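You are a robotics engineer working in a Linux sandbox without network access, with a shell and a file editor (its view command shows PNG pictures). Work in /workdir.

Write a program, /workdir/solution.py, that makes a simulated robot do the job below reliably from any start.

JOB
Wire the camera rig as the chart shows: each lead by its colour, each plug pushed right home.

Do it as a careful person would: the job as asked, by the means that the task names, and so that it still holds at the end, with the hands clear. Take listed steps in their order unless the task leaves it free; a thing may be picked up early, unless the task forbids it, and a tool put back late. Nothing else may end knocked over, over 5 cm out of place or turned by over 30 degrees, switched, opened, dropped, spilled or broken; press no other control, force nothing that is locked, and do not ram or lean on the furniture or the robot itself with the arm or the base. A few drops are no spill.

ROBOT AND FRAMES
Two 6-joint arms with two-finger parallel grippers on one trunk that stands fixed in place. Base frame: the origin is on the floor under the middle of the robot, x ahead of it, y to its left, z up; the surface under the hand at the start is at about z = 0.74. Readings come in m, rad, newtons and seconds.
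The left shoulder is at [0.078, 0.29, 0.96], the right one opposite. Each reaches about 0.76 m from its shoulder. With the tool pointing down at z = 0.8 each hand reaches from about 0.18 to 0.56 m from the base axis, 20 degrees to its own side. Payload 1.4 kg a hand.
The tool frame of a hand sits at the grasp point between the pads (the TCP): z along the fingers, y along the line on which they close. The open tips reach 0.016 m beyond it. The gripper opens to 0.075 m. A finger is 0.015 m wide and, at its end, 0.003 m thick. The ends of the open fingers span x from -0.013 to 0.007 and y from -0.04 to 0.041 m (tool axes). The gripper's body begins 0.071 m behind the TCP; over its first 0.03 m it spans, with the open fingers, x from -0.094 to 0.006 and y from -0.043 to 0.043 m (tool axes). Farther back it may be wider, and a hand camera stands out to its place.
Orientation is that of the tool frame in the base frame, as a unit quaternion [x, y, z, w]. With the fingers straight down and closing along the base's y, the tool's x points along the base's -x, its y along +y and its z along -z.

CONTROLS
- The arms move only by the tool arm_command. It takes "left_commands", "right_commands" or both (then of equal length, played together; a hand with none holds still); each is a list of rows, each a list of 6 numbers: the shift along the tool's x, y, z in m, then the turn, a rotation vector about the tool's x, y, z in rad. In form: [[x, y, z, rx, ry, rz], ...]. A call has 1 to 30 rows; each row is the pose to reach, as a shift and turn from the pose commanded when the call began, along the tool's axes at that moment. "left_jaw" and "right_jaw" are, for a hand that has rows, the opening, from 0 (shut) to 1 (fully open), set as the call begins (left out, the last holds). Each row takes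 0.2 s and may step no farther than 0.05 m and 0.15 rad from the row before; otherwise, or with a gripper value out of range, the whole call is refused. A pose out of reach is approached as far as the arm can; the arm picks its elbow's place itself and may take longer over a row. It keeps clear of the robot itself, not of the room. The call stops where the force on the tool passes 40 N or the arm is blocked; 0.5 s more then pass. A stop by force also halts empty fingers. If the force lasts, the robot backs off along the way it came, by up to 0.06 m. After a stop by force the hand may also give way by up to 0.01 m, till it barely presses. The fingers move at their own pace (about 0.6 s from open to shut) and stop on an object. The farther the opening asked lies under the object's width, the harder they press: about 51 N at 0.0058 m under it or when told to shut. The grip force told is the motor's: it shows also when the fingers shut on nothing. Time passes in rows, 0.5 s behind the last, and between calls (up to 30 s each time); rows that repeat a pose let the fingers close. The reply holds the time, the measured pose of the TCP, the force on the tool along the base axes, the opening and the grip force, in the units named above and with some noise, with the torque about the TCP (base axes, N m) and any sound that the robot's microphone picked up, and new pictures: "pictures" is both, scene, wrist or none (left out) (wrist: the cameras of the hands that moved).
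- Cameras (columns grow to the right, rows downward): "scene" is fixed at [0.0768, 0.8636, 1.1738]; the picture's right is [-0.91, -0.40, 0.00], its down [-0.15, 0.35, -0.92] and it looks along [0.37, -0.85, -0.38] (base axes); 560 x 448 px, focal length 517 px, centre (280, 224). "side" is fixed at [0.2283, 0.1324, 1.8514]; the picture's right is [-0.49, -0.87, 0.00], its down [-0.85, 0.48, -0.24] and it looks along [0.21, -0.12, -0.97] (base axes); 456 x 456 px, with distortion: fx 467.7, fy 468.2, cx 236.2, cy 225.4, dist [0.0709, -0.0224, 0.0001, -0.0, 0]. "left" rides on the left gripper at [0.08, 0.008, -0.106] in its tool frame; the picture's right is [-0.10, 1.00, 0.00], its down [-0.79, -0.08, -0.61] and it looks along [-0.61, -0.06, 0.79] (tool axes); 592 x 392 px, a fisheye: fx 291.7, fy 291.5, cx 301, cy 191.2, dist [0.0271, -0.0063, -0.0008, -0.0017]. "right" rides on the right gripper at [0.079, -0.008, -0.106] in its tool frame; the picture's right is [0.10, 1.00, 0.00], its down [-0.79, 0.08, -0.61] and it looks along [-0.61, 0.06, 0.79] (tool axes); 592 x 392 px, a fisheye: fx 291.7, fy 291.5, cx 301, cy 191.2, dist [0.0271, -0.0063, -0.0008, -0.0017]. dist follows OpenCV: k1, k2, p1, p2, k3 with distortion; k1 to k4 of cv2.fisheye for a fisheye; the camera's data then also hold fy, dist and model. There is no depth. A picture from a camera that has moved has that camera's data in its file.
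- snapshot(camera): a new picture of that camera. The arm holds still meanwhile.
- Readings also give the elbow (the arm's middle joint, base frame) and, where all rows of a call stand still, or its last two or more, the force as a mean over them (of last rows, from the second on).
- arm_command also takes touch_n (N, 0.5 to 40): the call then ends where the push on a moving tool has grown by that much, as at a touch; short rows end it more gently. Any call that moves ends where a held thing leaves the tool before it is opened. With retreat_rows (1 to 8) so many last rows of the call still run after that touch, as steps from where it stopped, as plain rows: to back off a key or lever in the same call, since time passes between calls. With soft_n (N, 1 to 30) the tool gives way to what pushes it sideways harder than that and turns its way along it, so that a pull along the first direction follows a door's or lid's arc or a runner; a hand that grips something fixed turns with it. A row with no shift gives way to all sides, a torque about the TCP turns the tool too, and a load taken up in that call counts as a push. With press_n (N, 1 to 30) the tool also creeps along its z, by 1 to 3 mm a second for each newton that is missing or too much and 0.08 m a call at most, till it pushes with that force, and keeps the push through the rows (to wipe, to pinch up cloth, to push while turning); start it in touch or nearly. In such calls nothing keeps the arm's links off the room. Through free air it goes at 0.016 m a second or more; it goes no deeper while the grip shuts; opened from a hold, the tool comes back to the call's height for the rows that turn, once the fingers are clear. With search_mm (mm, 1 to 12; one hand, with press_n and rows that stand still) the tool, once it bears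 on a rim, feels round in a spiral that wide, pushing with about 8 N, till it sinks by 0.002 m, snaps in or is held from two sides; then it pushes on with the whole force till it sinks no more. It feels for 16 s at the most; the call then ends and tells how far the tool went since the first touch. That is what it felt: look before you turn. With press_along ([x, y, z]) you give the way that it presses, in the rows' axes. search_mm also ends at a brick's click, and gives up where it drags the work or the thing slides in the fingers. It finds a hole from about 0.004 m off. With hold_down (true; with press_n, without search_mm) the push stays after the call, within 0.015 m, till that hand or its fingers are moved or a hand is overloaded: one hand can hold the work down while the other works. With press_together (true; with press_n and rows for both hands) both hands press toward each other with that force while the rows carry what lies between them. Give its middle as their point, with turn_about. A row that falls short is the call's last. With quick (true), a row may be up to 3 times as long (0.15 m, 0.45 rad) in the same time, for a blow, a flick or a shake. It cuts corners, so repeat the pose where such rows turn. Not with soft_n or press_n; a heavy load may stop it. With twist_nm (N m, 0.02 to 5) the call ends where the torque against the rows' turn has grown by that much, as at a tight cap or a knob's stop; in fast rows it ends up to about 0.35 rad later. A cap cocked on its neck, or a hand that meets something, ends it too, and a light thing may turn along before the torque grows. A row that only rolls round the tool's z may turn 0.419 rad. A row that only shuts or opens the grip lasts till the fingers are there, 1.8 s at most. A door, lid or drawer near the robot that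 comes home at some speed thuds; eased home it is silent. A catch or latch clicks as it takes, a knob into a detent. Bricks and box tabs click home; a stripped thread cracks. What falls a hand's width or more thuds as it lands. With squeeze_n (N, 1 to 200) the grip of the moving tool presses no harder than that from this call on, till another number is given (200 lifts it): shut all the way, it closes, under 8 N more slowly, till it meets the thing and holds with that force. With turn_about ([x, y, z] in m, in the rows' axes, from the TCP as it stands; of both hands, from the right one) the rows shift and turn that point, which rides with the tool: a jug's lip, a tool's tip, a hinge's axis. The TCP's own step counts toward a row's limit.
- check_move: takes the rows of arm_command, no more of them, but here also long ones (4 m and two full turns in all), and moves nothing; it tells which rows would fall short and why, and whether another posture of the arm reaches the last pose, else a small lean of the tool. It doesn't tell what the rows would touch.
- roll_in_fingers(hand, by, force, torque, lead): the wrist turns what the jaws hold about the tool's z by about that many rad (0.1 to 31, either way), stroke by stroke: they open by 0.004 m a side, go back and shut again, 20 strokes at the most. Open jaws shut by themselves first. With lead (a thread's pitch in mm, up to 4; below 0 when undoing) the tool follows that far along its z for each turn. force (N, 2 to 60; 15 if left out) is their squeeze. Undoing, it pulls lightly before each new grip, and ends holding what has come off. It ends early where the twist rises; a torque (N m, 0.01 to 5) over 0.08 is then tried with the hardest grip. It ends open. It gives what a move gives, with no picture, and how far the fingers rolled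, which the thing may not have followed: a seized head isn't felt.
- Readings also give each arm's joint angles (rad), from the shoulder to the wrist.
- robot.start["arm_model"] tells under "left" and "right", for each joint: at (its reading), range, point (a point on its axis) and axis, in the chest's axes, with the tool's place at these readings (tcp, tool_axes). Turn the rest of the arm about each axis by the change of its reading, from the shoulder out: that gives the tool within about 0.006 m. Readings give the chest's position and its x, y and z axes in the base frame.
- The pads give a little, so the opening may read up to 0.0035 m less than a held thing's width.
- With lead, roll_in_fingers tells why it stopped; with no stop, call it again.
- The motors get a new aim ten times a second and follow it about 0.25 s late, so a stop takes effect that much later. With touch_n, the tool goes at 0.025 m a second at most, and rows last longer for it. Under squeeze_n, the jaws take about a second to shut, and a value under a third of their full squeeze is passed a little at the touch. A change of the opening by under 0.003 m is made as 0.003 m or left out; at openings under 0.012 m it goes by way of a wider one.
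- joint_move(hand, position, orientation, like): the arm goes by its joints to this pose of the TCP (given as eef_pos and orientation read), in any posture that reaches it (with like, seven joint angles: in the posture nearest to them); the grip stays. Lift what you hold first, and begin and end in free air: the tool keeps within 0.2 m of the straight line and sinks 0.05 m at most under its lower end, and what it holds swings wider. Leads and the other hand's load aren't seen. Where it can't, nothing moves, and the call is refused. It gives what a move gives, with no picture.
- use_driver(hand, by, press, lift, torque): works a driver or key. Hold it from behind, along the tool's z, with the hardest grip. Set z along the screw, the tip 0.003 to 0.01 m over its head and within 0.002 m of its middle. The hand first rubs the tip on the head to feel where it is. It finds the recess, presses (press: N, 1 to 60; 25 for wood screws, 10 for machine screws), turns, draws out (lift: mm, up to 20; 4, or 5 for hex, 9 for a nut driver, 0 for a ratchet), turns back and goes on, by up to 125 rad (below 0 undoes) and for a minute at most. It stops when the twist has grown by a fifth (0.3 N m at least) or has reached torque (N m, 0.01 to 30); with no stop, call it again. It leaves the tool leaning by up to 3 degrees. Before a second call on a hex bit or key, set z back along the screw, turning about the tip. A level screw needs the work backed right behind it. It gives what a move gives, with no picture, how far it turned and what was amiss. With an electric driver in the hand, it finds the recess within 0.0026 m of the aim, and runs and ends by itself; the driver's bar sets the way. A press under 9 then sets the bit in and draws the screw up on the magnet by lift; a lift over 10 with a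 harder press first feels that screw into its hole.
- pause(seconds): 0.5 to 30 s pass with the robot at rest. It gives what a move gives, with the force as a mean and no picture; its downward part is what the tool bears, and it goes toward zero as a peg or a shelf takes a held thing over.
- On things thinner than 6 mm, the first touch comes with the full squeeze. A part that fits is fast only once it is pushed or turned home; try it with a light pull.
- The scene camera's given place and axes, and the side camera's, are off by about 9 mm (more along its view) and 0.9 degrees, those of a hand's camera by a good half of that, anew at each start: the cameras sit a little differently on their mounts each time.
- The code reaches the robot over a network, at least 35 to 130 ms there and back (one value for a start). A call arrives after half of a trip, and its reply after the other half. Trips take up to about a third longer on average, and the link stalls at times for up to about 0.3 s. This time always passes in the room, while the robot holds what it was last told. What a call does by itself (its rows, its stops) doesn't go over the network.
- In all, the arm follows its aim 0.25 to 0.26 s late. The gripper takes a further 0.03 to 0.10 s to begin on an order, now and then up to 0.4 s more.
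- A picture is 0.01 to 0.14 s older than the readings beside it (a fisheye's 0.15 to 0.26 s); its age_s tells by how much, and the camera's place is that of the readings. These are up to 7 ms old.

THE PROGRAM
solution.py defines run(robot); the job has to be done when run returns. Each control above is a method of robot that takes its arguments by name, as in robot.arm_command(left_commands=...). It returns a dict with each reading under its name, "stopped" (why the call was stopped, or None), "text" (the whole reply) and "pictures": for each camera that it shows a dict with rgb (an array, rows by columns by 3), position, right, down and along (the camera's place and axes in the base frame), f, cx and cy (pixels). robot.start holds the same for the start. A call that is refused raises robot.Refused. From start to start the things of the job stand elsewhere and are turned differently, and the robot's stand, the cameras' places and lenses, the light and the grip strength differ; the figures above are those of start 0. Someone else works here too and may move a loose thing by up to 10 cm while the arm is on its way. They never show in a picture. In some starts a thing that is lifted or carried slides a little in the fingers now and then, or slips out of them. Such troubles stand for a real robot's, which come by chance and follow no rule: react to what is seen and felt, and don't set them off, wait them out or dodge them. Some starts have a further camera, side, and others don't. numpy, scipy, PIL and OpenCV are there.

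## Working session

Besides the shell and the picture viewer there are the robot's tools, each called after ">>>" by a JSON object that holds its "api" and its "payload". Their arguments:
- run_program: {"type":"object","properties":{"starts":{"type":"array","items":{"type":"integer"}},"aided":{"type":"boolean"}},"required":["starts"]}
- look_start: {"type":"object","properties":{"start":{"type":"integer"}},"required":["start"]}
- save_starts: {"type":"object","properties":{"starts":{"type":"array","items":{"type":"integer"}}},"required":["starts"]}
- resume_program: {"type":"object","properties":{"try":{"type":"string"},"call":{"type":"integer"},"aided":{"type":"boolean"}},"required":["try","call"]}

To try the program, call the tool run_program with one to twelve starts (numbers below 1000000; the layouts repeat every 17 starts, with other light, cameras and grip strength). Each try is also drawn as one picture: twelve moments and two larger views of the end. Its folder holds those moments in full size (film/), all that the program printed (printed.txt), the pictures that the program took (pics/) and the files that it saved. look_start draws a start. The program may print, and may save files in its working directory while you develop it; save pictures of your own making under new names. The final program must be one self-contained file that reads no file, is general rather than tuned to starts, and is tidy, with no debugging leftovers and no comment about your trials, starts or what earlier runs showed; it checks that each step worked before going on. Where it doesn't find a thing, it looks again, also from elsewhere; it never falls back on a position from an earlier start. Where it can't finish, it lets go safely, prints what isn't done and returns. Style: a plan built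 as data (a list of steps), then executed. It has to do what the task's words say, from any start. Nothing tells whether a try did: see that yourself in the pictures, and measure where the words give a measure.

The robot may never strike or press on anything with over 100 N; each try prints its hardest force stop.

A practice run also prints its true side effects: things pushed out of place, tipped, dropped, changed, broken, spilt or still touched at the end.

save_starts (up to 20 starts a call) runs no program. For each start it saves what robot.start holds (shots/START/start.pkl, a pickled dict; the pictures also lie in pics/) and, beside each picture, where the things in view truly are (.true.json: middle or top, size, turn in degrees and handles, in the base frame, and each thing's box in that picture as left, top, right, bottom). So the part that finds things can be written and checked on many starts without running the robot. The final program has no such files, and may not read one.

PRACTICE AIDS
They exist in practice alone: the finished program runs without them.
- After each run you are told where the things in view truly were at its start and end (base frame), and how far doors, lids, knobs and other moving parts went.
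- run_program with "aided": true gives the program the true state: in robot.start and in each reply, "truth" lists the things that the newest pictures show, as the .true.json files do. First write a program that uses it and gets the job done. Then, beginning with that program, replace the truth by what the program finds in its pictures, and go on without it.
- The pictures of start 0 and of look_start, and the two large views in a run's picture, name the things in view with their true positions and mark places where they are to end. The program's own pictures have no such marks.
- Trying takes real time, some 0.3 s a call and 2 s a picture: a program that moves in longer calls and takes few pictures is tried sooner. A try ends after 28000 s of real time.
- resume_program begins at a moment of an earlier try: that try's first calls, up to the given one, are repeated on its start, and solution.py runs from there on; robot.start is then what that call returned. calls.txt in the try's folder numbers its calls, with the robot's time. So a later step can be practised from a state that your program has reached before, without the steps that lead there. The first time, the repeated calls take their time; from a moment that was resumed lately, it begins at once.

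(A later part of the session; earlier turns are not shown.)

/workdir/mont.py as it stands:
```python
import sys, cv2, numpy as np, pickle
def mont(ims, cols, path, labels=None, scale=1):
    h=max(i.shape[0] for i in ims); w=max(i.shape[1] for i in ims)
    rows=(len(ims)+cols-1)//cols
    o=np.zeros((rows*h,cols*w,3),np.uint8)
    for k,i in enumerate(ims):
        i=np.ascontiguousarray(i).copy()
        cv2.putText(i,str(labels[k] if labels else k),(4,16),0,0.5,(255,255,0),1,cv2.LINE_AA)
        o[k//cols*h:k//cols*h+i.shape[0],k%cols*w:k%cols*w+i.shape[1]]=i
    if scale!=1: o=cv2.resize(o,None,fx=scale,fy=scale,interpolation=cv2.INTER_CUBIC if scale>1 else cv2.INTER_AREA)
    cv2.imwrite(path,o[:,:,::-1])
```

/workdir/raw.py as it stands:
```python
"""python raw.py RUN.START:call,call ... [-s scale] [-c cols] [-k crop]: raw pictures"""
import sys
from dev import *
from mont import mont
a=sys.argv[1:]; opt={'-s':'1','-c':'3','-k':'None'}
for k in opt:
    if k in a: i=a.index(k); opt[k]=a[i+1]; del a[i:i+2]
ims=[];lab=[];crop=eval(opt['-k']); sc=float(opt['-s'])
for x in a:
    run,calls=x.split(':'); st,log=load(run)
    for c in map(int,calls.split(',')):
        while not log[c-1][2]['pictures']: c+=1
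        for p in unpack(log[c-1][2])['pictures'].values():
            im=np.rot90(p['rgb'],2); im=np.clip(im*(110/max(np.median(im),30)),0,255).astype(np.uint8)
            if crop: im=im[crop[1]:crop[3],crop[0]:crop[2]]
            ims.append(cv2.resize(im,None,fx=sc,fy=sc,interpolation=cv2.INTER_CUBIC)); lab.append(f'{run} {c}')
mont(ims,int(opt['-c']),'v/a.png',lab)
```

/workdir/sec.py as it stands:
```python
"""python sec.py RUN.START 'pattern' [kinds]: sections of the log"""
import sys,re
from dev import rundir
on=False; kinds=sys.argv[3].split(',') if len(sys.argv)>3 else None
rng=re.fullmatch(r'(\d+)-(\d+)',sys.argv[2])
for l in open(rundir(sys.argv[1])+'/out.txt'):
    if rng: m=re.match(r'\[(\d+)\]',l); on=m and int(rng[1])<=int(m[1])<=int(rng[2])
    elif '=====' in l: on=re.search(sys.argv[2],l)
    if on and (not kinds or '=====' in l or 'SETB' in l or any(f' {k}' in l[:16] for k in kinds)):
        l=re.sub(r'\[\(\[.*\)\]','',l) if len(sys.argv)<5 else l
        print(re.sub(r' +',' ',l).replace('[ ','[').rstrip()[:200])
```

View /workdir/v/a.png

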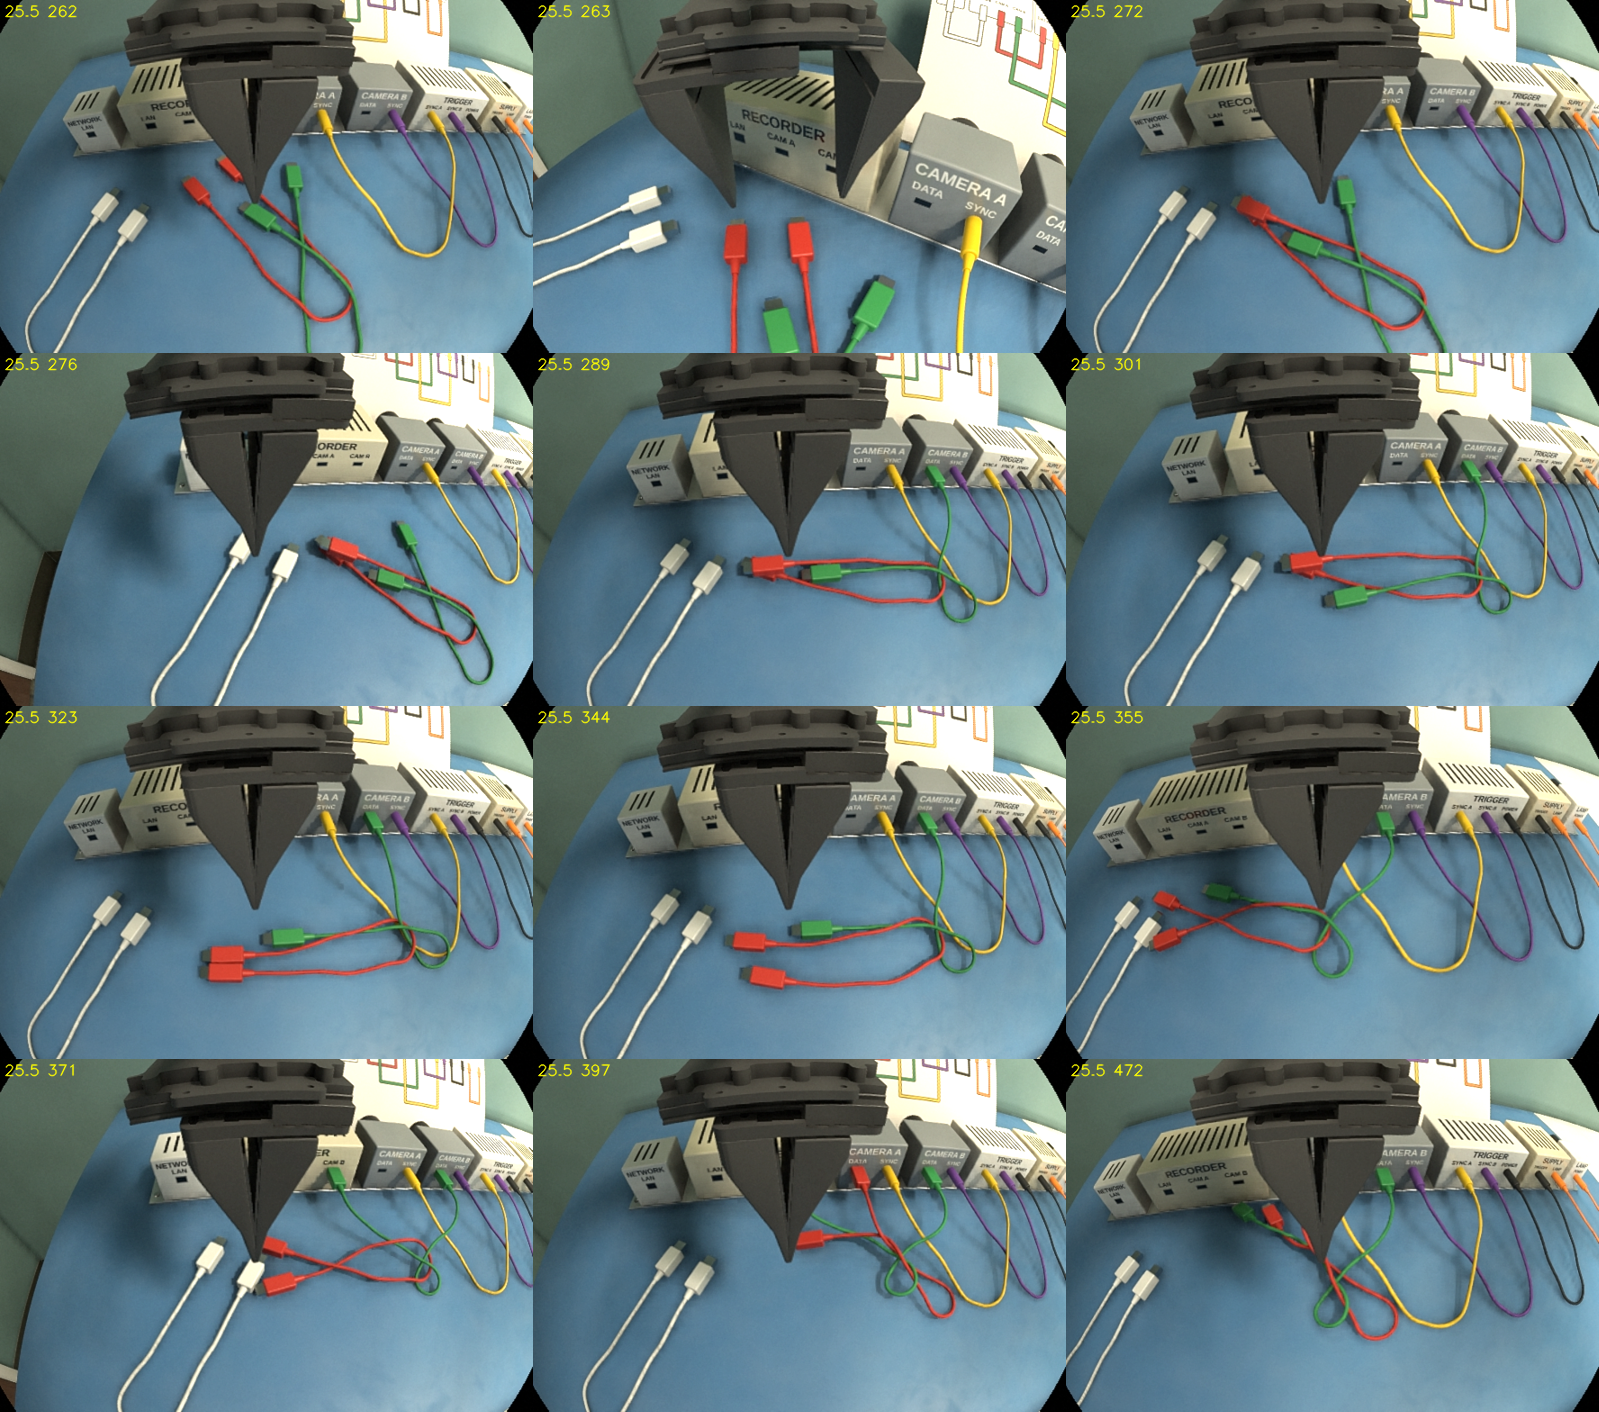

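```bash
cd /workdir; python raw.py 25.11:195,218,231,246,259,273,280,291,299,313,387,413 -s 0.9 -c 3; python sec.py 25.11 246-325 note,tow,put,way,seat,'!!',width,part | cut -c1-170
```

```text
[246] note 7 [0.2 -0.3 0.3 -0.2 -0.1 -0.0] re(-51,268,-15 s1.27 c0.12 v0.00 t4) wh(-81,366,2 s1.24 c0.00 v0.00 t19) wh(-93,308,26 s1.26 c0.19 v0.00 t19)
[246] ===== red RECORDER/CAM A [-51.5 268.1 -35.8 0.0 0.0 -14.9] try 1
[247] note 15 [-0.5 -0.5 -0.2 0.0 0.1 -0.1] re(-51,268,-14 s1.33 c0.06 v0.00 t6) wh(-93,308,26 s1.32 c0.30 v0.00 t1)
[250] width 0.0162 51.8
[250] way [-48.2 269.1 -32.6] top 0
[254] !! arm_command ['heard: snap']
[258] seat RECORDER/CAM A 18 [1.4 -0.1 -0.7 -0.0 -1.2 -0.1] 0.99 1.0 [1.4 0.9]
[258] note 18 [0.1 0.5 0.8 0.0 -0.1 -0.0] wh(-35,267,23 s1.04 c0.39 v0.00 t3)
[259] note 8 [0.5 -0.1 0.0 -0.2 -0.2 0.2] wh(-87,369,23 s1.30 c0.00 v0.00 t22)
[259] ===== white NETWORK/LAN [-86.6 368.9 -34.9 0.0 0.0 23.5] try 1
[260] note 11 [-0.3 -0.8 0.1 -0.3 0.1 -0.1] wh(-87,369,23 s1.34 c0.00 v0.00 t7) wh(-37,269,40 s1.17 c0.00 v0.00 t13)
[263] width 0.016 52.4
[263] way [-84.0 368.3 -32.8] top 0
[268] !! arm_command ['heard: snap']
[272] seat NETWORK/LAN 12 [0.6 -0.5 -0.3 0.4 -2.0 -0.4] 0.76 1.0 [0.6 0.3]
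[272] note 12 [-0.4 0.2 0.8 -0.0 0.0 0.0] whE(-39,268,38 s1.19 c0.00 v0.00 t11)
[273] note 7 [0.8 0.5 0.5 0.2 -0.3 -0.3]
[273] ===== white RECORDER/LAN [-38.9 267.6 -33.3 0.0 0.0 38.3] try 1
[274] note 6 [-0.3 0.6 0.2 0.2 0.0 -0.1] whE(-34,267,10 s0.82 c0.27 v0.00 t7)
[274] tow white left [-34.1 266.9 -33.3 0.0 0.0 9.6] [-74.7 -4.1 -5.5 0.0 0.0 6.0] 24 False 0.04
[274] parting [-5.4 19.3 0.0]
[277] width 0.0 39.8
[277] SETBACK pick the grip is not on the plug alone
[280] note 7 [0.7 0.3 -0.5 -0.0 -0.2 0.1]
[280] ===== white RECORDER/LAN [-34.1 266.9 -33.3 0.0 0.0 9.6] try 2
[281] note 12 [-0.7 -0.4 -0.0 0.0 0.2 -0.0] wh(-32,259,10 s1.17 c0.20 v0.00 t7)
[281] tow white left [-32.1 258.6 -34.9 0.0 0.0 9.6] [-63.0 -0.6 -3.9 0.0 0.0 0.0] 24 False 0.12
[281] parting [-3.0 17.8 0.0]
[285] width 0.0034 52.5
[285] put down [-80.0 306.6 -34.8 0.0 0.0 33.3]
[285] way [-67.8 254.4 -33.0] snared top -33
[290] note 7 [-0.4 -0.4 0.4 -0.1 0.1 0.1] whE(-31,277,21 s0.80 c0.24 v0.00 t12)
[291] note 6 [0.8 0.0 -0.3 0.1 -0.3 0.0]
[291] ===== white RECORDER/LAN [-31.4 277.1 -33.3 0.0 0.0 21.2] try 3
[292] note 8 [-0.5 -0.1 -0.2 -0.0 0.2 -0.1] wh(-32,276,20 s0.88 c0.05 v0.12 t7)
[292] tow white left [-32.5 276.0 -34.8 0.0 0.0 20.3] [-43.0 0.0 0.0 0.0 0.0 0.0] 24 False 0.15
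[292] parting [-4.2 11.3 0.0]
[296] width 0.0 39.9
[296] SETBACK pick the grip is not on the plug alone
[299] note 6 [0.5 0.1 -0.2 -0.1 -0.2 0.1]
[299] ===== white RECORDER/LAN [-32.5 276.0 -34.8 0.0 0.0 20.3] try 4
[300] note 9 [-0.6 0.6 -0.1 -0.1 0.2 -0.1] wh(-33,257,11 s0.99 c0.01 v0.14 t6)
[300] tow white left [-33.2 256.7 -34.8 0.0 0.0 11.1] [-43.0 0.0 0.0 0.0 0.0 0.0] 35 False 0.11
[300] parting [-2.7 13.7 0.0]
[305] width 0.0 35.9
[305] SETBACK pick the grip is not on the plug alone
[308] note 9 [0.5 0.1 -0.2 0.0 -0.1 -0.0]
[308] ===== white RECORDER/LAN [-33.2 256.7 -34.8 0.0 0.0 11.1] try 5
[309] note 13 [-0.6 -0.3 0.0 -0.0 0.1 0.0]
[309] SETBACK approach the plug is not where it was
[311] ===== search white
[312] note 7 [0.1 0.0 0.2 -0.1 -0.1 0.1] whE(-26,245,4 s0.80 c0.31 v0.00 t22)
[313] note 10 [0.1 0.0 -0.0 0.1 0.0 -0.2]
[313] ===== white RECORDER/LAN [-25.9 244.6 -33.3 0.0 0.0 3.7] try 6
[314] note 16 [-0.4 -0.0 -0.1 -0.0 0.1 0.1] wh(-30,245,7 s0.97 c0.00 v0.43 t7)
[314] tow white left [-30.0 244.5 -34.8 0.0 0.0 6.7] [-24.0 0.0 0.0 0.0 0.0 0.0] 24 False 0.0
[314] parting [-2.8 23.8 0.0]
[315] parting [-2.8 23.8 0.0]
[316] parting [-2.8 23.8 0.0]
[317] parting [-2.8 23.8 0.0]
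[318] !! arm_command ['heard: pop']
[320] width 0.0 39.8
[320] SETBACK pick the grip is not on the plug alone
[323] seat NETWORK/LAN 16 [0.1 -0.2 -0.1 -0.2 -1.4 0.2] 0.99 1.0 [0.1 0.0]
[323] seat RECORDER/LAN 16 [3.2 -0.9 0.1 -0.1 0.5 1.2] 0.12 0.0 [3.2 -7.7]
[323] seat RECORDER/CAM A 16 [-5.9 -0.0 -0.0 0.0 2.2 1.3] 0.13 0.69 [-1.6 -5.9 0.4 -1.7 -0.5 -2.0]
[324] seat RECORDER/CAM A 20 [-4.4 -1.4 -0.1 -0.2 -0.8 20.0] 0.14 0.71 [0.5 -6.0 -0.8 -0.9 1.2 -4.4]
[325] seat RECORDER/CAM A 15 [-5.7 0.1 -0.0 0.0 0.0 -0.1] 0.12 0.73 [0.9 -5.7 -5.2 -1.8 -2.4 -2.4]
```

View /workdir/v/a.png

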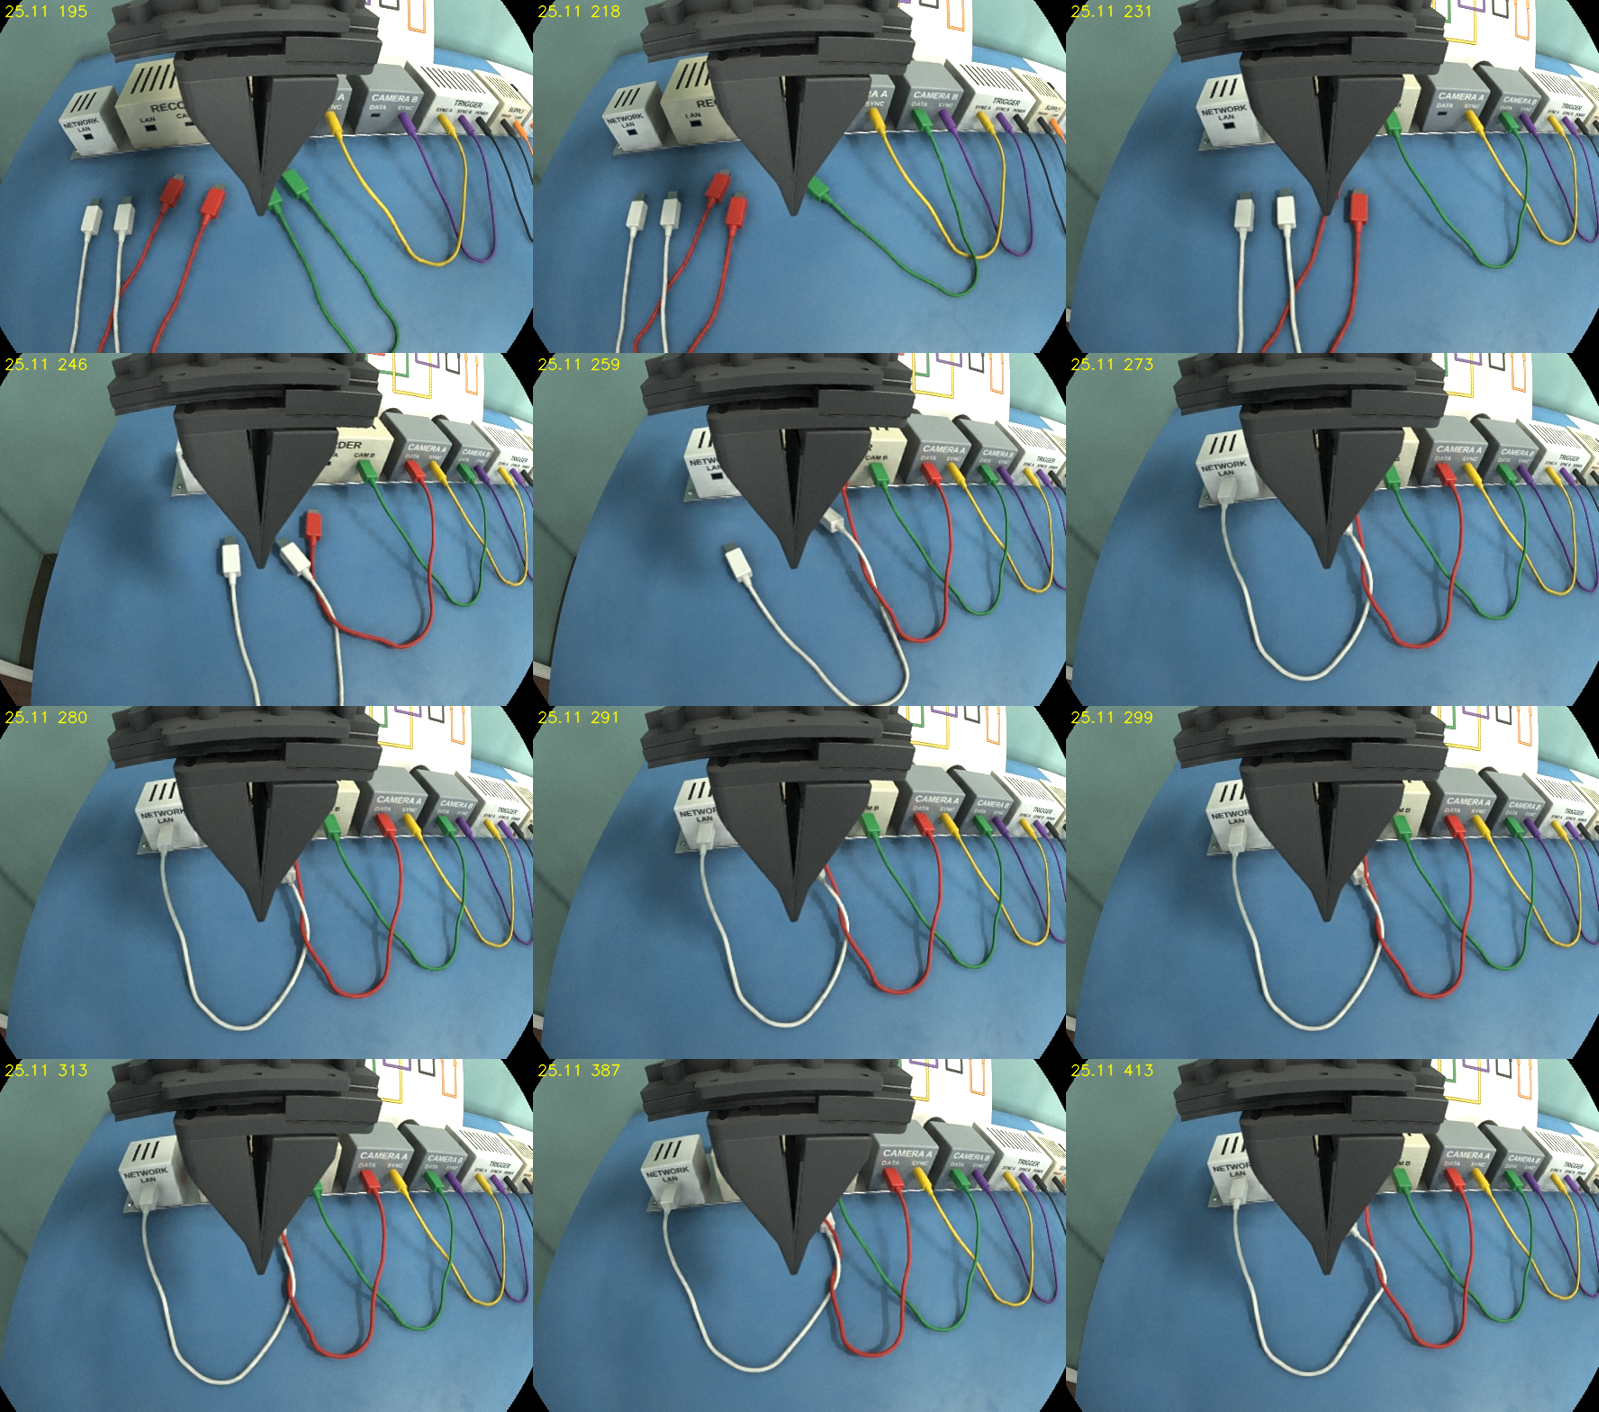

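>>> {"api": "run_program", "payload": {"starts": [12,13,14,15,16,18,21,22,23,26,28,29], "aided": true}}

```text
start 12: the program ran to its end; ended at 696 s after 293 calls; force stops 0; side effects: none; picture: runs/026_start12/film.png
truly, at the start (base frame, m): white lead middle [0.372, 0.363, 0.744]; white plug middle [0.463, 0.441, 0.747], turned -62.0 degrees; white plug middle [0.487, 0.397, 0.747], turned -62.0 degrees; red lead middle [0.39, 0.282, 0.743]; red plug middle [0.509, 0.282, 0.746], turned -102.0 degrees; red plug middle [0.498, 0.233, 0.746], turned -103.0 degrees; green lead middle [0.389, 0.105, 0.743]; green plug middle [0.502, 0.142, 0.746], turned -84.0 degrees; green plug middle [0.507, 0.093, 0.746], turned -84.0 degrees; yellow lead middle [0.326, -0.054, 0.743]; yellow plug middle [0.43, 0.008, 0.746], turned -71.0 degrees; yellow plug middle [0.446, -0.039, 0.746], turned -71.0 degrees; purple lead middle [0.307, -0.134, 0.743]; purple plug middle [0.422, -0.096, 0.746], turned -83.0 degrees; purple plug middle [0.428, -0.145, 0.746], turned -83.0 degrees; black lead middle [0.387, -0.27, 0.743]
truly, at the end (base frame, m): white lead middle [0.41, 0.339, 0.761]; white plug middle [0.525, 0.385, 0.781], turned -90.0 degrees; white plug middle [0.525, 0.295, 0.781], turned -90.0 degrees; red lead middle [0.411, 0.182, 0.763]; red plug middle [0.523, 0.245, 0.781], turned -90.0 degrees; red plug middle [0.523, 0.121, 0.781], turned -90.0 degrees; green lead middle [0.431, 0.105, 0.765]; green plug middle [0.523, 0.016, 0.781], turned -90.0 degrees; green plug middle [0.523, 0.195, 0.781], turned -89.0 degrees; yellow lead middle [0.432, -0.012, 0.764]; yellow plug middle [0.525, -0.098, 0.781], turned -90.0 degrees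; yellow plug middle [0.525, 0.079, 0.781], turned -90.0 degrees; purple lead middle [0.412, -0.073, 0.762]; purple plug middle [0.525, -0.026, 0.781], turned -90.0 degrees; purple plug middle [0.525, -0.143, 0.781], turned -90.0 degrees; black lead middle [0.409, -0.218, 0.762]
293 calls 0 setbacks; All plugs are in.

start 13: the program ran to its end; ended at 618 s after 260 calls; force stops 0; side effects: none; picture: runs/026_start13/film.png
truly, at the start (base frame, m): white lead middle [0.38, 0.423, 0.743]; white plug middle [0.501, 0.428, 0.747], turned -99.0 degrees; white plug middle [0.493, 0.379, 0.747], turned -99.0 degrees; red lead middle [0.324, 0.153, 0.743]; red plug middle [0.4, 0.245, 0.746], turned -52.0 degrees; red plug middle [0.431, 0.206, 0.746], turned -51.0 degrees; green lead middle [0.309, 0.151, 0.745]; green plug middle [0.429, 0.151, 0.746], turned -101.0 degrees; green plug middle [0.416, 0.104, 0.746], turned -101.0 degrees; yellow lead middle [0.358, 0.046, 0.743]; yellow plug middle [0.478, 0.058, 0.746], turned -96.0 degrees; yellow plug middle [0.473, 0.008, 0.746], turned -96.0 degrees; purple lead middle [0.301, -0.109, 0.743]; purple plug middle [0.408, -0.051, 0.746], turned -73.0 degrees; purple plug middle [0.422, -0.099, 0.746], turned -73.0 degrees; black lead middle [0.376, -0.296, 0.743]
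truly, at the end (base frame, m): white lead middle [0.41, 0.339, 0.76]; white plug middle [0.525, 0.385, 0.78], turned -91.0 degrees; white plug middle [0.525, 0.295, 0.781], turned -90.0 degrees; red lead middle [0.411, 0.182, 0.762]; red plug middle [0.523, 0.245, 0.781], turned -90.0 degrees; red plug middle [0.523, 0.121, 0.781], turned -90.0 degrees; green lead middle [0.416, 0.105, 0.762]; green plug middle [0.523, 0.195, 0.781], turned -90.0 degrees; green plug middle [0.523, 0.016, 0.781], turned -90.0 degrees; yellow lead middle [0.416, -0.011, 0.761]; yellow plug middle [0.525, 0.079, 0.781], turned -89.0 degrees; yellow plug middle [0.525, -0.098, 0.781], turned -90.0 degrees; purple lead middle [0.411, -0.086, 0.761]; purple plug middle [0.525, -0.026, 0.781], turned -90.0 degrees; purple plug middle [0.525, -0.143, 0.781], turned -90.0 degrees; black lead middle [0.409, -0.229, 0.761]
260 calls 1 setbacks; All plugs are in.

start 14: the program ran to its end; ended at 575 s after 252 calls; force stops 0; side effects: none; picture: runs/026_start14/film.png
truly, at the start (base frame, m): white lead middle [0.393, 0.365, 0.743]; white plug middle [0.481, 0.448, 0.747], turned -59.0 degrees; white plug middle [0.507, 0.406, 0.747], turned -59.0 degrees; red lead middle [0.341, 0.201, 0.744]; red plug middle [0.425, 0.286, 0.746], turned -55.0 degrees; red plug middle [0.449, 0.244, 0.746], turned -60.0 degrees; green lead middle [0.294, 0.115, 0.744]; green plug middle [0.406, 0.137, 0.746], turned -94.0 degrees; green plug middle [0.414, 0.092, 0.746], turned -88.0 degrees; yellow lead middle [0.388, 0.044, 0.744]; yellow plug middle [0.498, 0.097, 0.746], turned -80.0 degrees; yellow plug middle [0.507, 0.047, 0.746], turned -80.0 degrees; purple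 lead middle [0.364, -0.015, 0.743]; purple plug middle [0.485, -0.019, 0.746], turned -104.0 degrees; purple plug middle [0.473, -0.067, 0.746], turned -104.0 degrees; black lead middle [0.364, -0.19, 0.743]
truly, at the end (base frame, m): white lead middle [0.41, 0.34, 0.761]; white plug middle [0.525, 0.385, 0.781], turned -90.0 degrees; white plug middle [0.525, 0.295, 0.781], turned -90.0 degrees; red lead middle [0.411, 0.181, 0.762]; red plug middle [0.523, 0.245, 0.782], turned -90.0 degrees; red plug middle [0.523, 0.121, 0.781], turned -90.0 degrees; green lead middle [0.416, 0.106, 0.764]; green plug middle [0.523, 0.195, 0.781], turned -89.0 degrees; green plug middle [0.523, 0.016, 0.781], turned -90.0 degrees; yellow lead middle [0.416, -0.013, 0.762]; yellow plug middle [0.526, 0.079, 0.781], turned -90.0 degrees; yellow plug middle [0.525, -0.098, 0.781], turned -90.0 degrees; purple lead middle [0.411, -0.085, 0.761]; purple plug middle [0.525, -0.026, 0.781], turned -90.0 degrees; purple plug middle [0.525, -0.143, 0.781], turned -90.0 degrees; black lead middle [0.409, -0.229, 0.761]
252 calls 0 setbacks; All plugs are in.

start 15: the program ran to its end; ended at 653 s after 285 calls; force stops 0; side effects: none; picture: runs/026_start15/film.png
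truly, at the start (base frame, m): white lead middle [0.344, 0.366, 0.743]; white plug middle [0.461, 0.397, 0.747], turned -87.0 degrees; white plug middle [0.463, 0.347, 0.747], turned -87.0 degrees; red lead middle [0.331, 0.252, 0.743]; red plug middle [0.449, 0.264, 0.746], turned -96.0 degrees; red plug middle [0.443, 0.215, 0.746], turned -96.0 degrees; green lead middle [0.307, 0.123, 0.743]; green plug middle [0.429, 0.135, 0.746], turned -93.0 degrees; green plug middle [0.416, 0.089, 0.746], turned -96.0 degrees; yellow lead middle [0.319, 0.056, 0.744]; yellow plug middle [0.432, 0.021, 0.746], turned -118.0 degrees; yellow plug middle [0.413, -0.025, 0.746], turned -121.0 degrees; purple lead middle [0.387, -0.077, 0.743]; purple plug middle [0.508, -0.069, 0.746], turned -98.0 degrees; purple plug middle [0.501, -0.118, 0.746], turned -98.0 degrees; black lead middle [0.279, -0.179, 0.743]
truly, at the end (base frame, m): white lead middle [0.41, 0.339, 0.762]; white plug middle [0.525, 0.385, 0.781], turned -90.0 degrees; white plug middle [0.525, 0.295, 0.782], turned -90.0 degrees; red lead middle [0.411, 0.183, 0.764]; red plug middle [0.523, 0.245, 0.782], turned -90.0 degrees; red plug middle [0.523, 0.121, 0.782], turned -90.0 degrees; green lead middle [0.416, 0.104, 0.762]; green plug middle [0.523, 0.195, 0.781], turned -90.0 degrees; green plug middle [0.523, 0.016, 0.781], turned -90.0 degrees; yellow lead middle [0.416, -0.011, 0.762]; yellow plug middle [0.525, 0.078, 0.781], turned -89.0 degrees; yellow plug middle [0.525, -0.098, 0.781], turned -90.0 degrees; purple lead middle [0.411, -0.085, 0.761]; purple plug middle [0.525, -0.026, 0.781], turned -90.0 degrees; purple plug middle [0.525, -0.143, 0.781], turned -90.0 degrees; black lead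 middle [0.409, -0.228, 0.762]
285 calls 0 setbacks; All plugs are in.

start 16: the program ran to its end; ended at 652 s after 284 calls; force stops 0; side effects: none; picture: runs/026_start16/film.png
truly, at the start (base frame, m): white lead middle [0.331, 0.316, 0.743]; white plug middle [0.433, 0.381, 0.747], turned -69.0 degrees; white plug middle [0.45, 0.334, 0.747], turned -69.0 degrees; red lead middle [0.377, 0.245, 0.743]; red plug middle [0.494, 0.267, 0.746], turned -92.0 degrees; red plug middle [0.492, 0.217, 0.746], turned -92.0 degrees; green lead middle [0.352, 0.07, 0.745]; green plug middle [0.438, 0.155, 0.746], turned -58.0 degrees; green plug middle [0.461, 0.112, 0.746], turned -58.0 degrees; yellow lead middle [0.391, 0.048, 0.744]; yellow plug middle [0.508, 0.02, 0.746], turned -116.0 degrees; yellow plug middle [0.488, -0.025, 0.746], turned -115.0 degrees; purple lead middle [0.321, -0.034, 0.744]; purple plug middle [0.431, -0.083, 0.746], turned -123.0 degrees; purple plug middle [0.406, -0.121, 0.746], turned -125.0 degrees; black lead middle [0.325, -0.143, 0.743]
truly, at the end (base frame, m): white lead middle [0.41, 0.338, 0.761]; white plug middle [0.525, 0.385, 0.781], turned -90.0 degrees; white plug middle [0.525, 0.295, 0.781], turned -90.0 degrees; red lead middle [0.411, 0.182, 0.763]; red plug middle [0.523, 0.245, 0.782], turned -90.0 degrees; red plug middle [0.523, 0.121, 0.781], turned -90.0 degrees; green lead middle [0.416, 0.105, 0.762]; green plug middle [0.522, 0.194, 0.782], turned -89.0 degrees; green plug middle [0.523, 0.016, 0.781], turned -91.0 degrees; yellow lead middle [0.416, -0.009, 0.764]; yellow plug middle [0.525, 0.079, 0.781], turned -90.0 degrees; yellow plug middle [0.525, -0.098,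 0.781], turned -90.0 degrees; purple lead middle [0.411, -0.085, 0.761]; purple plug middle [0.525, -0.026, 0.781], turned -90.0 degrees; purple plug middle [0.525, -0.143, 0.781], turned -90.0 degrees; black lead middle [0.409, -0.229, 0.761]
284 calls 0 setbacks; All plugs are in.

start 18: the program ran to its end; ended at 861 s after 345 calls; force stops 0; side effects: none; picture: runs/026_start18/film.png
truly, at the start (base frame, m): white lead middle [0.356, 0.372, 0.743]; white plug middle [0.467, 0.418, 0.747], turned -79.0 degrees; white plug middle [0.477, 0.369, 0.747], turned -79.0 degrees; red lead middle [0.296, 0.201, 0.743]; red plug middle [0.408, 0.24, 0.746], turned -83.0 degrees; red plug middle [0.414, 0.191, 0.746], turned -83.0 degrees; green lead middle [0.4, 0.06, 0.743]; green plug middle [0.485, 0.144, 0.746], turned -58.0 degrees; green plug middle [0.512, 0.101, 0.746], turned -58.0 degrees; yellow lead middle [0.381, 0.009, 0.746]; yellow plug middle [0.501, 0.019, 0.746], turned -98.0 degrees; yellow plug middle [0.494, -0.031, 0.746], turned -98.0 degrees; purple lead middle [0.248, -0.063, 0.743]; purple plug middle [0.354, -0.004, 0.746], turned -73.0 degrees; purple plug middle [0.369, -0.052, 0.746], turned -73.0 degrees; black lead middle [0.398, -0.204, 0.743]
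truly, at the end (base frame, m): white lead middle [0.41, 0.34, 0.762]; white plug middle [0.525, 0.385, 0.781], turned -90.0 degrees; white plug middle [0.525, 0.295, 0.781], turned -90.0 degrees; red lead middle [0.422, 0.182, 0.763]; red plug middle [0.523, 0.121, 0.781], turned -90.0 degrees; red plug middle [0.523, 0.245, 0.781], turned -90.0 degrees; green lead middle [0.431, 0.105, 0.765]; green plug middle [0.523, 0.016, 0.781], turned -90.0 degrees; green plug middle [0.523, 0.195, 0.782], turned -89.0 degrees; yellow lead middle [0.436, -0.009, 0.766]; yellow plug middle [0.525, -0.098, 0.781], turned -90.0 degrees; yellow plug middle [0.525, 0.079, 0.781], turned -90.0 degrees; purple lead middle [0.411, -0.086, 0.76]; purple plug middle [0.525, -0.026, 0.781], turned -90.0 degrees; purple plug middle [0.525, -0.143, 0.781], turned -90.0 degrees; black lead middle [0.409, -0.229, 0.762]
345 calls 1 setbacks; All plugs are in.

start 21: the program ran to its end; ended at 1232 s after 471 calls; force stops 0; side effects: none; picture: runs/026_start21/film.png
truly, at the start (base frame, m): white lead middle [0.302, 0.376, 0.743]; white plug middle [0.422, 0.372, 0.747], turned -103.0 degrees; white plug middle [0.411, 0.324, 0.747], turned -105.0 degrees; red lead middle [0.355, 0.296, 0.743]; red plug middle [0.472, 0.271, 0.746], turned -115.0 degrees; red plug middle [0.451, 0.226, 0.746], turned -115.0 degrees; green lead middle [0.384, 0.157, 0.743]; green plug middle [0.503, 0.152, 0.746], turned -105.0 degrees; green plug middle [0.49, 0.103, 0.746], turned -105.0 degrees; yellow lead middle [0.377, -0.041, 0.743]; yellow plug middle [0.474, 0.031, 0.746], turned -65.0 degrees; yellow plug middle [0.496, -0.014, 0.746], turned -66.0 degrees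; purple lead middle [0.308, -0.127, 0.745]; purple plug middle [0.428, -0.135, 0.746], turned 88.0 degrees; purple plug middle [0.409, -0.177, 0.747], turned 57.0 degrees; black lead middle [0.279, -0.226, 0.743]
truly, at the end (base frame, m): white lead middle [0.41, 0.339, 0.762]; white plug middle [0.525, 0.385, 0.781], turned -90.0 degrees; white plug middle [0.525, 0.295, 0.781], turned -90.0 degrees; red lead middle [0.411, 0.182, 0.762]; red plug middle [0.523, 0.245, 0.781], turned -90.0 degrees; red plug middle [0.523, 0.121, 0.781], turned -90.0 degrees; green lead middle [0.416, 0.106, 0.761]; green plug middle [0.523, 0.195, 0.781], turned -90.0 degrees; green plug middle [0.523, 0.016, 0.781], turned -90.0 degrees; yellow lead middle [0.506, 0.069, 0.785]; yellow plug middle [0.525, -0.098, 0.781], turned -91.0 degrees; yellow plug middle [0.511, 0.266, 0.754], turned -35.0 degrees; purple lead middle [0.421, -0.084, 0.765]; purple plug middle [0.525, -0.026, 0.781], turned 90.0 degrees; purple plug middle [0.525, -0.143, 0.781], turned 90.0 degrees; black lead middle [0.409, -0.228, 0.762]
471 calls 18 setbacks; Not plugged in: CAMERA A/SYNC

start 22: the program ran to its end; ended at 1028 s after 426 calls; force stops 0; side effects: none; picture: runs/026_start22/film.png
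truly, at the start (base frame, m): white lead middle [0.332, 0.391, 0.743]; white plug middle [0.446, 0.351, 0.747], turned -121.0 degrees; white plug middle [0.42, 0.308, 0.747], turned -121.0 degrees; red lead middle [0.382, 0.144, 0.745]; red plug middle [0.459, 0.237, 0.746], turned -52.0 degrees; red plug middle [0.487, 0.195, 0.746], turned -52.0 degrees; green lead middle [0.358, 0.105, 0.743]; green plug middle [0.479, 0.1, 0.746], turned -101.0 degrees; green plug middle [0.465, 0.068, 0.746], turned -93.0 degrees; yellow lead middle [0.305, -0.049, 0.743]; yellow plug middle [0.411, 0.011, 0.746], turned -72.0 degrees; yellow plug middle [0.426, -0.037, 0.746], turned -72.0 degrees; purple lead middle [0.394, -0.079, 0.743]; purple plug middle [0.511, -0.036, 0.746], turned -95.0 degrees; purple plug middle [0.507, -0.086, 0.746], turned -95.0 degrees; black lead middle [0.313, -0.25, 0.743]
truly, at the end (base frame, m): white lead middle [0.41, 0.338, 0.761]; white plug middle [0.525, 0.385, 0.78], turned -90.0 degrees; white plug middle [0.525, 0.295, 0.781], turned -90.0 degrees; red lead middle [0.431, 0.161, 0.762]; red plug middle [0.523, 0.121, 0.781], turned -90.0 degrees; red plug middle [0.523, 0.245, 0.781], turned -89.0 degrees; green lead middle [0.417, 0.067, 0.762]; green plug middle [0.499, 0.081, 0.753], turned -54.0 degrees; green plug middle [0.523, 0.016, 0.781], turned -90.0 degrees; yellow lead middle [0.422, -0.01, 0.769]; yellow plug middle [0.525, -0.098, 0.781], turned -90.0 degrees; yellow plug middle [0.525, 0.079, 0.781], turned 90.0 degrees; purple lead middle [0.414, -0.102, 0.761]; purple plug middle [0.525, -0.026, 0.781], turned -90.0 degrees; purple plug middle [0.525, -0.143, 0.781], turned -90.0 degrees; black lead middle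 [0.409, -0.228, 0.761]
426 calls 19 setbacks; Not plugged in: RECORDER/CAM B

start 23: the program ran to its end; ended at 855 s after 339 calls; force stops 0; side effects: none; picture: runs/026_start23/film.png
truly, at the start (base frame, m): white lead middle [0.382, 0.366, 0.743]; white plug middle [0.502, 0.366, 0.747], turned -102.0 degrees; white plug middle [0.492, 0.317, 0.747], turned -102.0 degrees; red lead middle [0.363, 0.26, 0.743]; red plug middle [0.482, 0.25, 0.746], turned -107.0 degrees; red plug middle [0.467, 0.202, 0.746], turned -107.0 degrees; green lead middle [0.337, 0.051, 0.743]; green plug middle [0.431, 0.124, 0.746], turned -66.0 degrees; green plug middle [0.452, 0.078, 0.746], turned -65.0 degrees; yellow lead middle [0.279, 0.023, 0.746]; yellow plug middle [0.397, 0.013, 0.747], turned -106.0 degrees; yellow plug middle [0.385, -0.042, 0.746], turned -114.0 degrees; purple lead middle [0.382, -0.143, 0.747]; purple plug middle [0.472, -0.074, 0.747], turned 133.0 degrees; purple plug middle [0.497, -0.111, 0.746], turned 102.0 degrees; black lead middle [0.392, -0.214, 0.744]
truly, at the end (base frame, m): white lead middle [0.41, 0.339, 0.763]; white plug middle [0.525, 0.385, 0.782], turned -90.0 degrees; white plug middle [0.525, 0.295, 0.782], turned -90.0 degrees; red lead middle [0.411, 0.181, 0.763]; red plug middle [0.523, 0.245, 0.781], turned -90.0 degrees; red plug middle [0.523, 0.121, 0.781], turned -90.0 degrees; green lead middle [0.433, 0.102, 0.768]; green plug middle [0.523, 0.016, 0.781], turned -91.0 degrees; green plug middle [0.523, 0.194, 0.781], turned -88.0 degrees; yellow lead middle [0.422, 0.012, 0.763]; yellow plug middle [0.525, 0.079, 0.781], turned -90.0 degrees; yellow plug middle [0.525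, -0.098, 0.781], turned -91.0 degrees; purple lead middle [0.424, -0.102, 0.768]; purple plug middle [0.525, -0.026, 0.781], turned 91.0 degrees; purple plug middle [0.525, -0.143, 0.781], turned 90.0 degrees; black lead middle [0.42, -0.19, 0.762]
339 calls 1 setbacks; All plugs are in.

start 26: the program ran to its end; ended at 1068 s after 451 calls; force stops 0; side effects: none; picture: runs/026_start26/film.png
truly, at the start (base frame, m): white lead middle [0.37, 0.228, 0.744]; white plug middle [0.472, 0.293, 0.747], turned -71.0 degrees; white plug middle [0.489, 0.246, 0.747], turned -70.0 degrees; red lead middle [0.387, 0.188, 0.743]; red plug middle [0.509, 0.192, 0.746], turned -103.0 degrees; red plug middle [0.493, 0.142, 0.746], turned -97.0 degrees; green lead middle [0.332, 0.078, 0.743]; green plug middle [0.449, 0.053, 0.746], turned -114.0 degrees; green plug middle [0.429, 0.008, 0.746], turned -114.0 degrees; yellow lead middle [0.285, -0.032, 0.743]; yellow plug middle [0.404, -0.053, 0.746], turned -112.0 degrees; yellow plug middle [0.386, -0.099, 0.746], turned -112.0 degrees; purple lead middle [0.371, -0.128, 0.743]; purple plug middle [0.491, -0.143, 0.746], turned -110.0 degrees; purple plug middle [0.474, -0.19, 0.746], turned -110.0 degrees; black lead middle [0.371, -0.327, 0.743]
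truly, at the end (base frame, m): white lead middle [0.409, 0.17, 0.757]; white plug middle [0.525, 0.195, 0.781], turned -90.0 degrees; white plug middle [0.433, 0.281, 0.75], turned -30.0 degrees; red lead middle [0.411, 0.082, 0.761]; red plug middle [0.523, 0.145, 0.781], turned -90.0 degrees; red plug middle [0.523, 0.021, 0.781], turned -90.0 degrees; green lead middle [0.416, 0.005, 0.762]; green plug middle [0.523, 0.095, 0.781], turned -90.0 degrees; green plug middle [0.523, -0.084, 0.781], turned -90.0 degrees; yellow lead middle [0.416, -0.11, 0.762]; yellow plug middle [0.525, -0.021, 0.781], turned -90.0 degrees; yellow plug middle [0.525, -0.198, 0.781], turned -90.0 degrees; purple lead middle [0.411, -0.187, 0.761]; purple plug middle [0.525, -0.126, 0.781], turned -90.0 degrees; purple plug middle [0.525, -0.243, 0.781], turned -90.0 degrees; black lead middle [0.409, -0.329, 0.761]
451 calls 9 setbacks; Not plugged in: NETWORK/LAN

start 28: the program ran to its end; ended at 677 s after 303 calls; force stops 0; side effects: none; picture: runs/026_start28/film.png
truly, at the start (base frame, m): white lead middle [0.32, 0.342, 0.744]; white plug middle [0.438, 0.364, 0.747], turned -91.0 degrees; white plug middle [0.438, 0.32, 0.747], turned -89.0 degrees; red lead middle [0.35, 0.287, 0.744]; red plug middle [0.467, 0.268, 0.746], turned -109.0 degrees; red plug middle [0.45, 0.222, 0.746], turned -111.0 degrees; green lead middle [0.353, 0.099, 0.743]; green plug middle [0.458, 0.155, 0.746], turned -74.0 degrees; green plug middle [0.471, 0.106, 0.746], turned -74.0 degrees; yellow lead middle [0.342, 0.013, 0.743]; yellow plug middle [0.462, 0.022, 0.746], turned -98.0 degrees; yellow plug middle [0.456, -0.028, 0.746], turned -98.0 degrees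; purple lead middle [0.358, -0.085, 0.743]; purple plug middle [0.476, -0.115, 0.746], turned -116.0 degrees; purple plug middle [0.454, -0.16, 0.746], turned -116.0 degrees; black lead middle [0.362, -0.274, 0.743]
truly, at the end (base frame, m): white lead middle [0.418, 0.307, 0.765]; white plug middle [0.525, 0.385, 0.782], turned -89.0 degrees; white plug middle [0.523, 0.295, 0.782], turned -90.0 degrees; red lead middle [0.412, 0.198, 0.765]; red plug middle [0.523, 0.245, 0.782], turned -90.0 degrees; red plug middle [0.523, 0.121, 0.782], turned -91.0 degrees; green lead middle [0.416, 0.105, 0.763]; green plug middle [0.523, 0.195, 0.782], turned -90.0 degrees; green plug middle [0.523, 0.016, 0.781], turned -90.0 degrees; yellow lead middle [0.416, -0.011, 0.762]; yellow plug middle [0.525, 0.078, 0.781], turned -89.0 degrees; yellow plug middle [0.525, -0.098, 0.781], turned -90.0 degrees; purple lead middle [0.411, -0.084, 0.761]; purple plug middle [0.525, -0.026, 0.781], turned -90.0 degrees; purple plug middle [0.525, -0.143, 0.781], turned -90.0 degrees; black lead middle [0.409, -0.224, 0.761]
303 calls 0 setbacks; All plugs are in.

start 29: the program ran to its end; ended at 657 s after 280 calls; force stops 0; side effects: none; picture: runs/026_start29/film.png
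truly, at the start (base frame, m): white lead middle [0.372, 0.363, 0.744]; white plug middle [0.464, 0.441, 0.747], turned -62.0 degrees; white plug middle [0.487, 0.397, 0.747], turned -62.0 degrees; red lead middle [0.39, 0.282, 0.743]; red plug middle [0.509, 0.282, 0.746], turned -102.0 degrees; red plug middle [0.498, 0.233, 0.746], turned -103.0 degrees; green lead middle [0.389, 0.105, 0.743]; green plug middle [0.502, 0.142, 0.746], turned -84.0 degrees; green plug middle [0.507, 0.092, 0.746], turned -84.0 degrees; yellow lead middle [0.326, -0.054, 0.743]; yellow plug middle [0.43, 0.008, 0.746], turned -71.0 degrees; yellow plug middle [0.446, -0.039, 0.746], turned -71.0 degrees; purple lead middle [0.307, -0.135, 0.743]; purple plug middle [0.422, -0.096, 0.746], turned -83.0 degrees; purple plug middle [0.428, -0.146, 0.746], turned -83.0 degrees; black lead middle [0.387, -0.27, 0.743]
truly, at the end (base frame, m): white lead middle [0.41, 0.339, 0.761]; white plug middle [0.525, 0.385, 0.781], turned -90.0 degrees; white plug middle [0.525, 0.295, 0.781], turned -90.0 degrees; red lead middle [0.411, 0.181, 0.763]; red plug middle [0.523, 0.245, 0.781], turned -90.0 degrees; red plug middle [0.523, 0.121, 0.781], turned -90.0 degrees; green lead middle [0.431, 0.105, 0.765]; green plug middle [0.523, 0.016, 0.781], turned -91.0 degrees; green plug middle [0.523, 0.194, 0.782], turned -89.0 degrees; yellow lead middle [0.431, -0.01, 0.765]; yellow plug middle [0.525, -0.098, 0.781], turned -90.0 degrees; yellow plug middle [0.525, 0.078, 0.781], turned -89.0 degrees; purple lead middle [0.411, -0.086, 0.76]; purple plug middle [0.525, -0.026, 0.781], turned -90.0 degrees; purple plug middle [0.525, -0.143, 0.781], turned -90.0 degrees; black lead middle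 [0.409, -0.222, 0.763]
280 calls 0 setbacks; All plugs are in.
```

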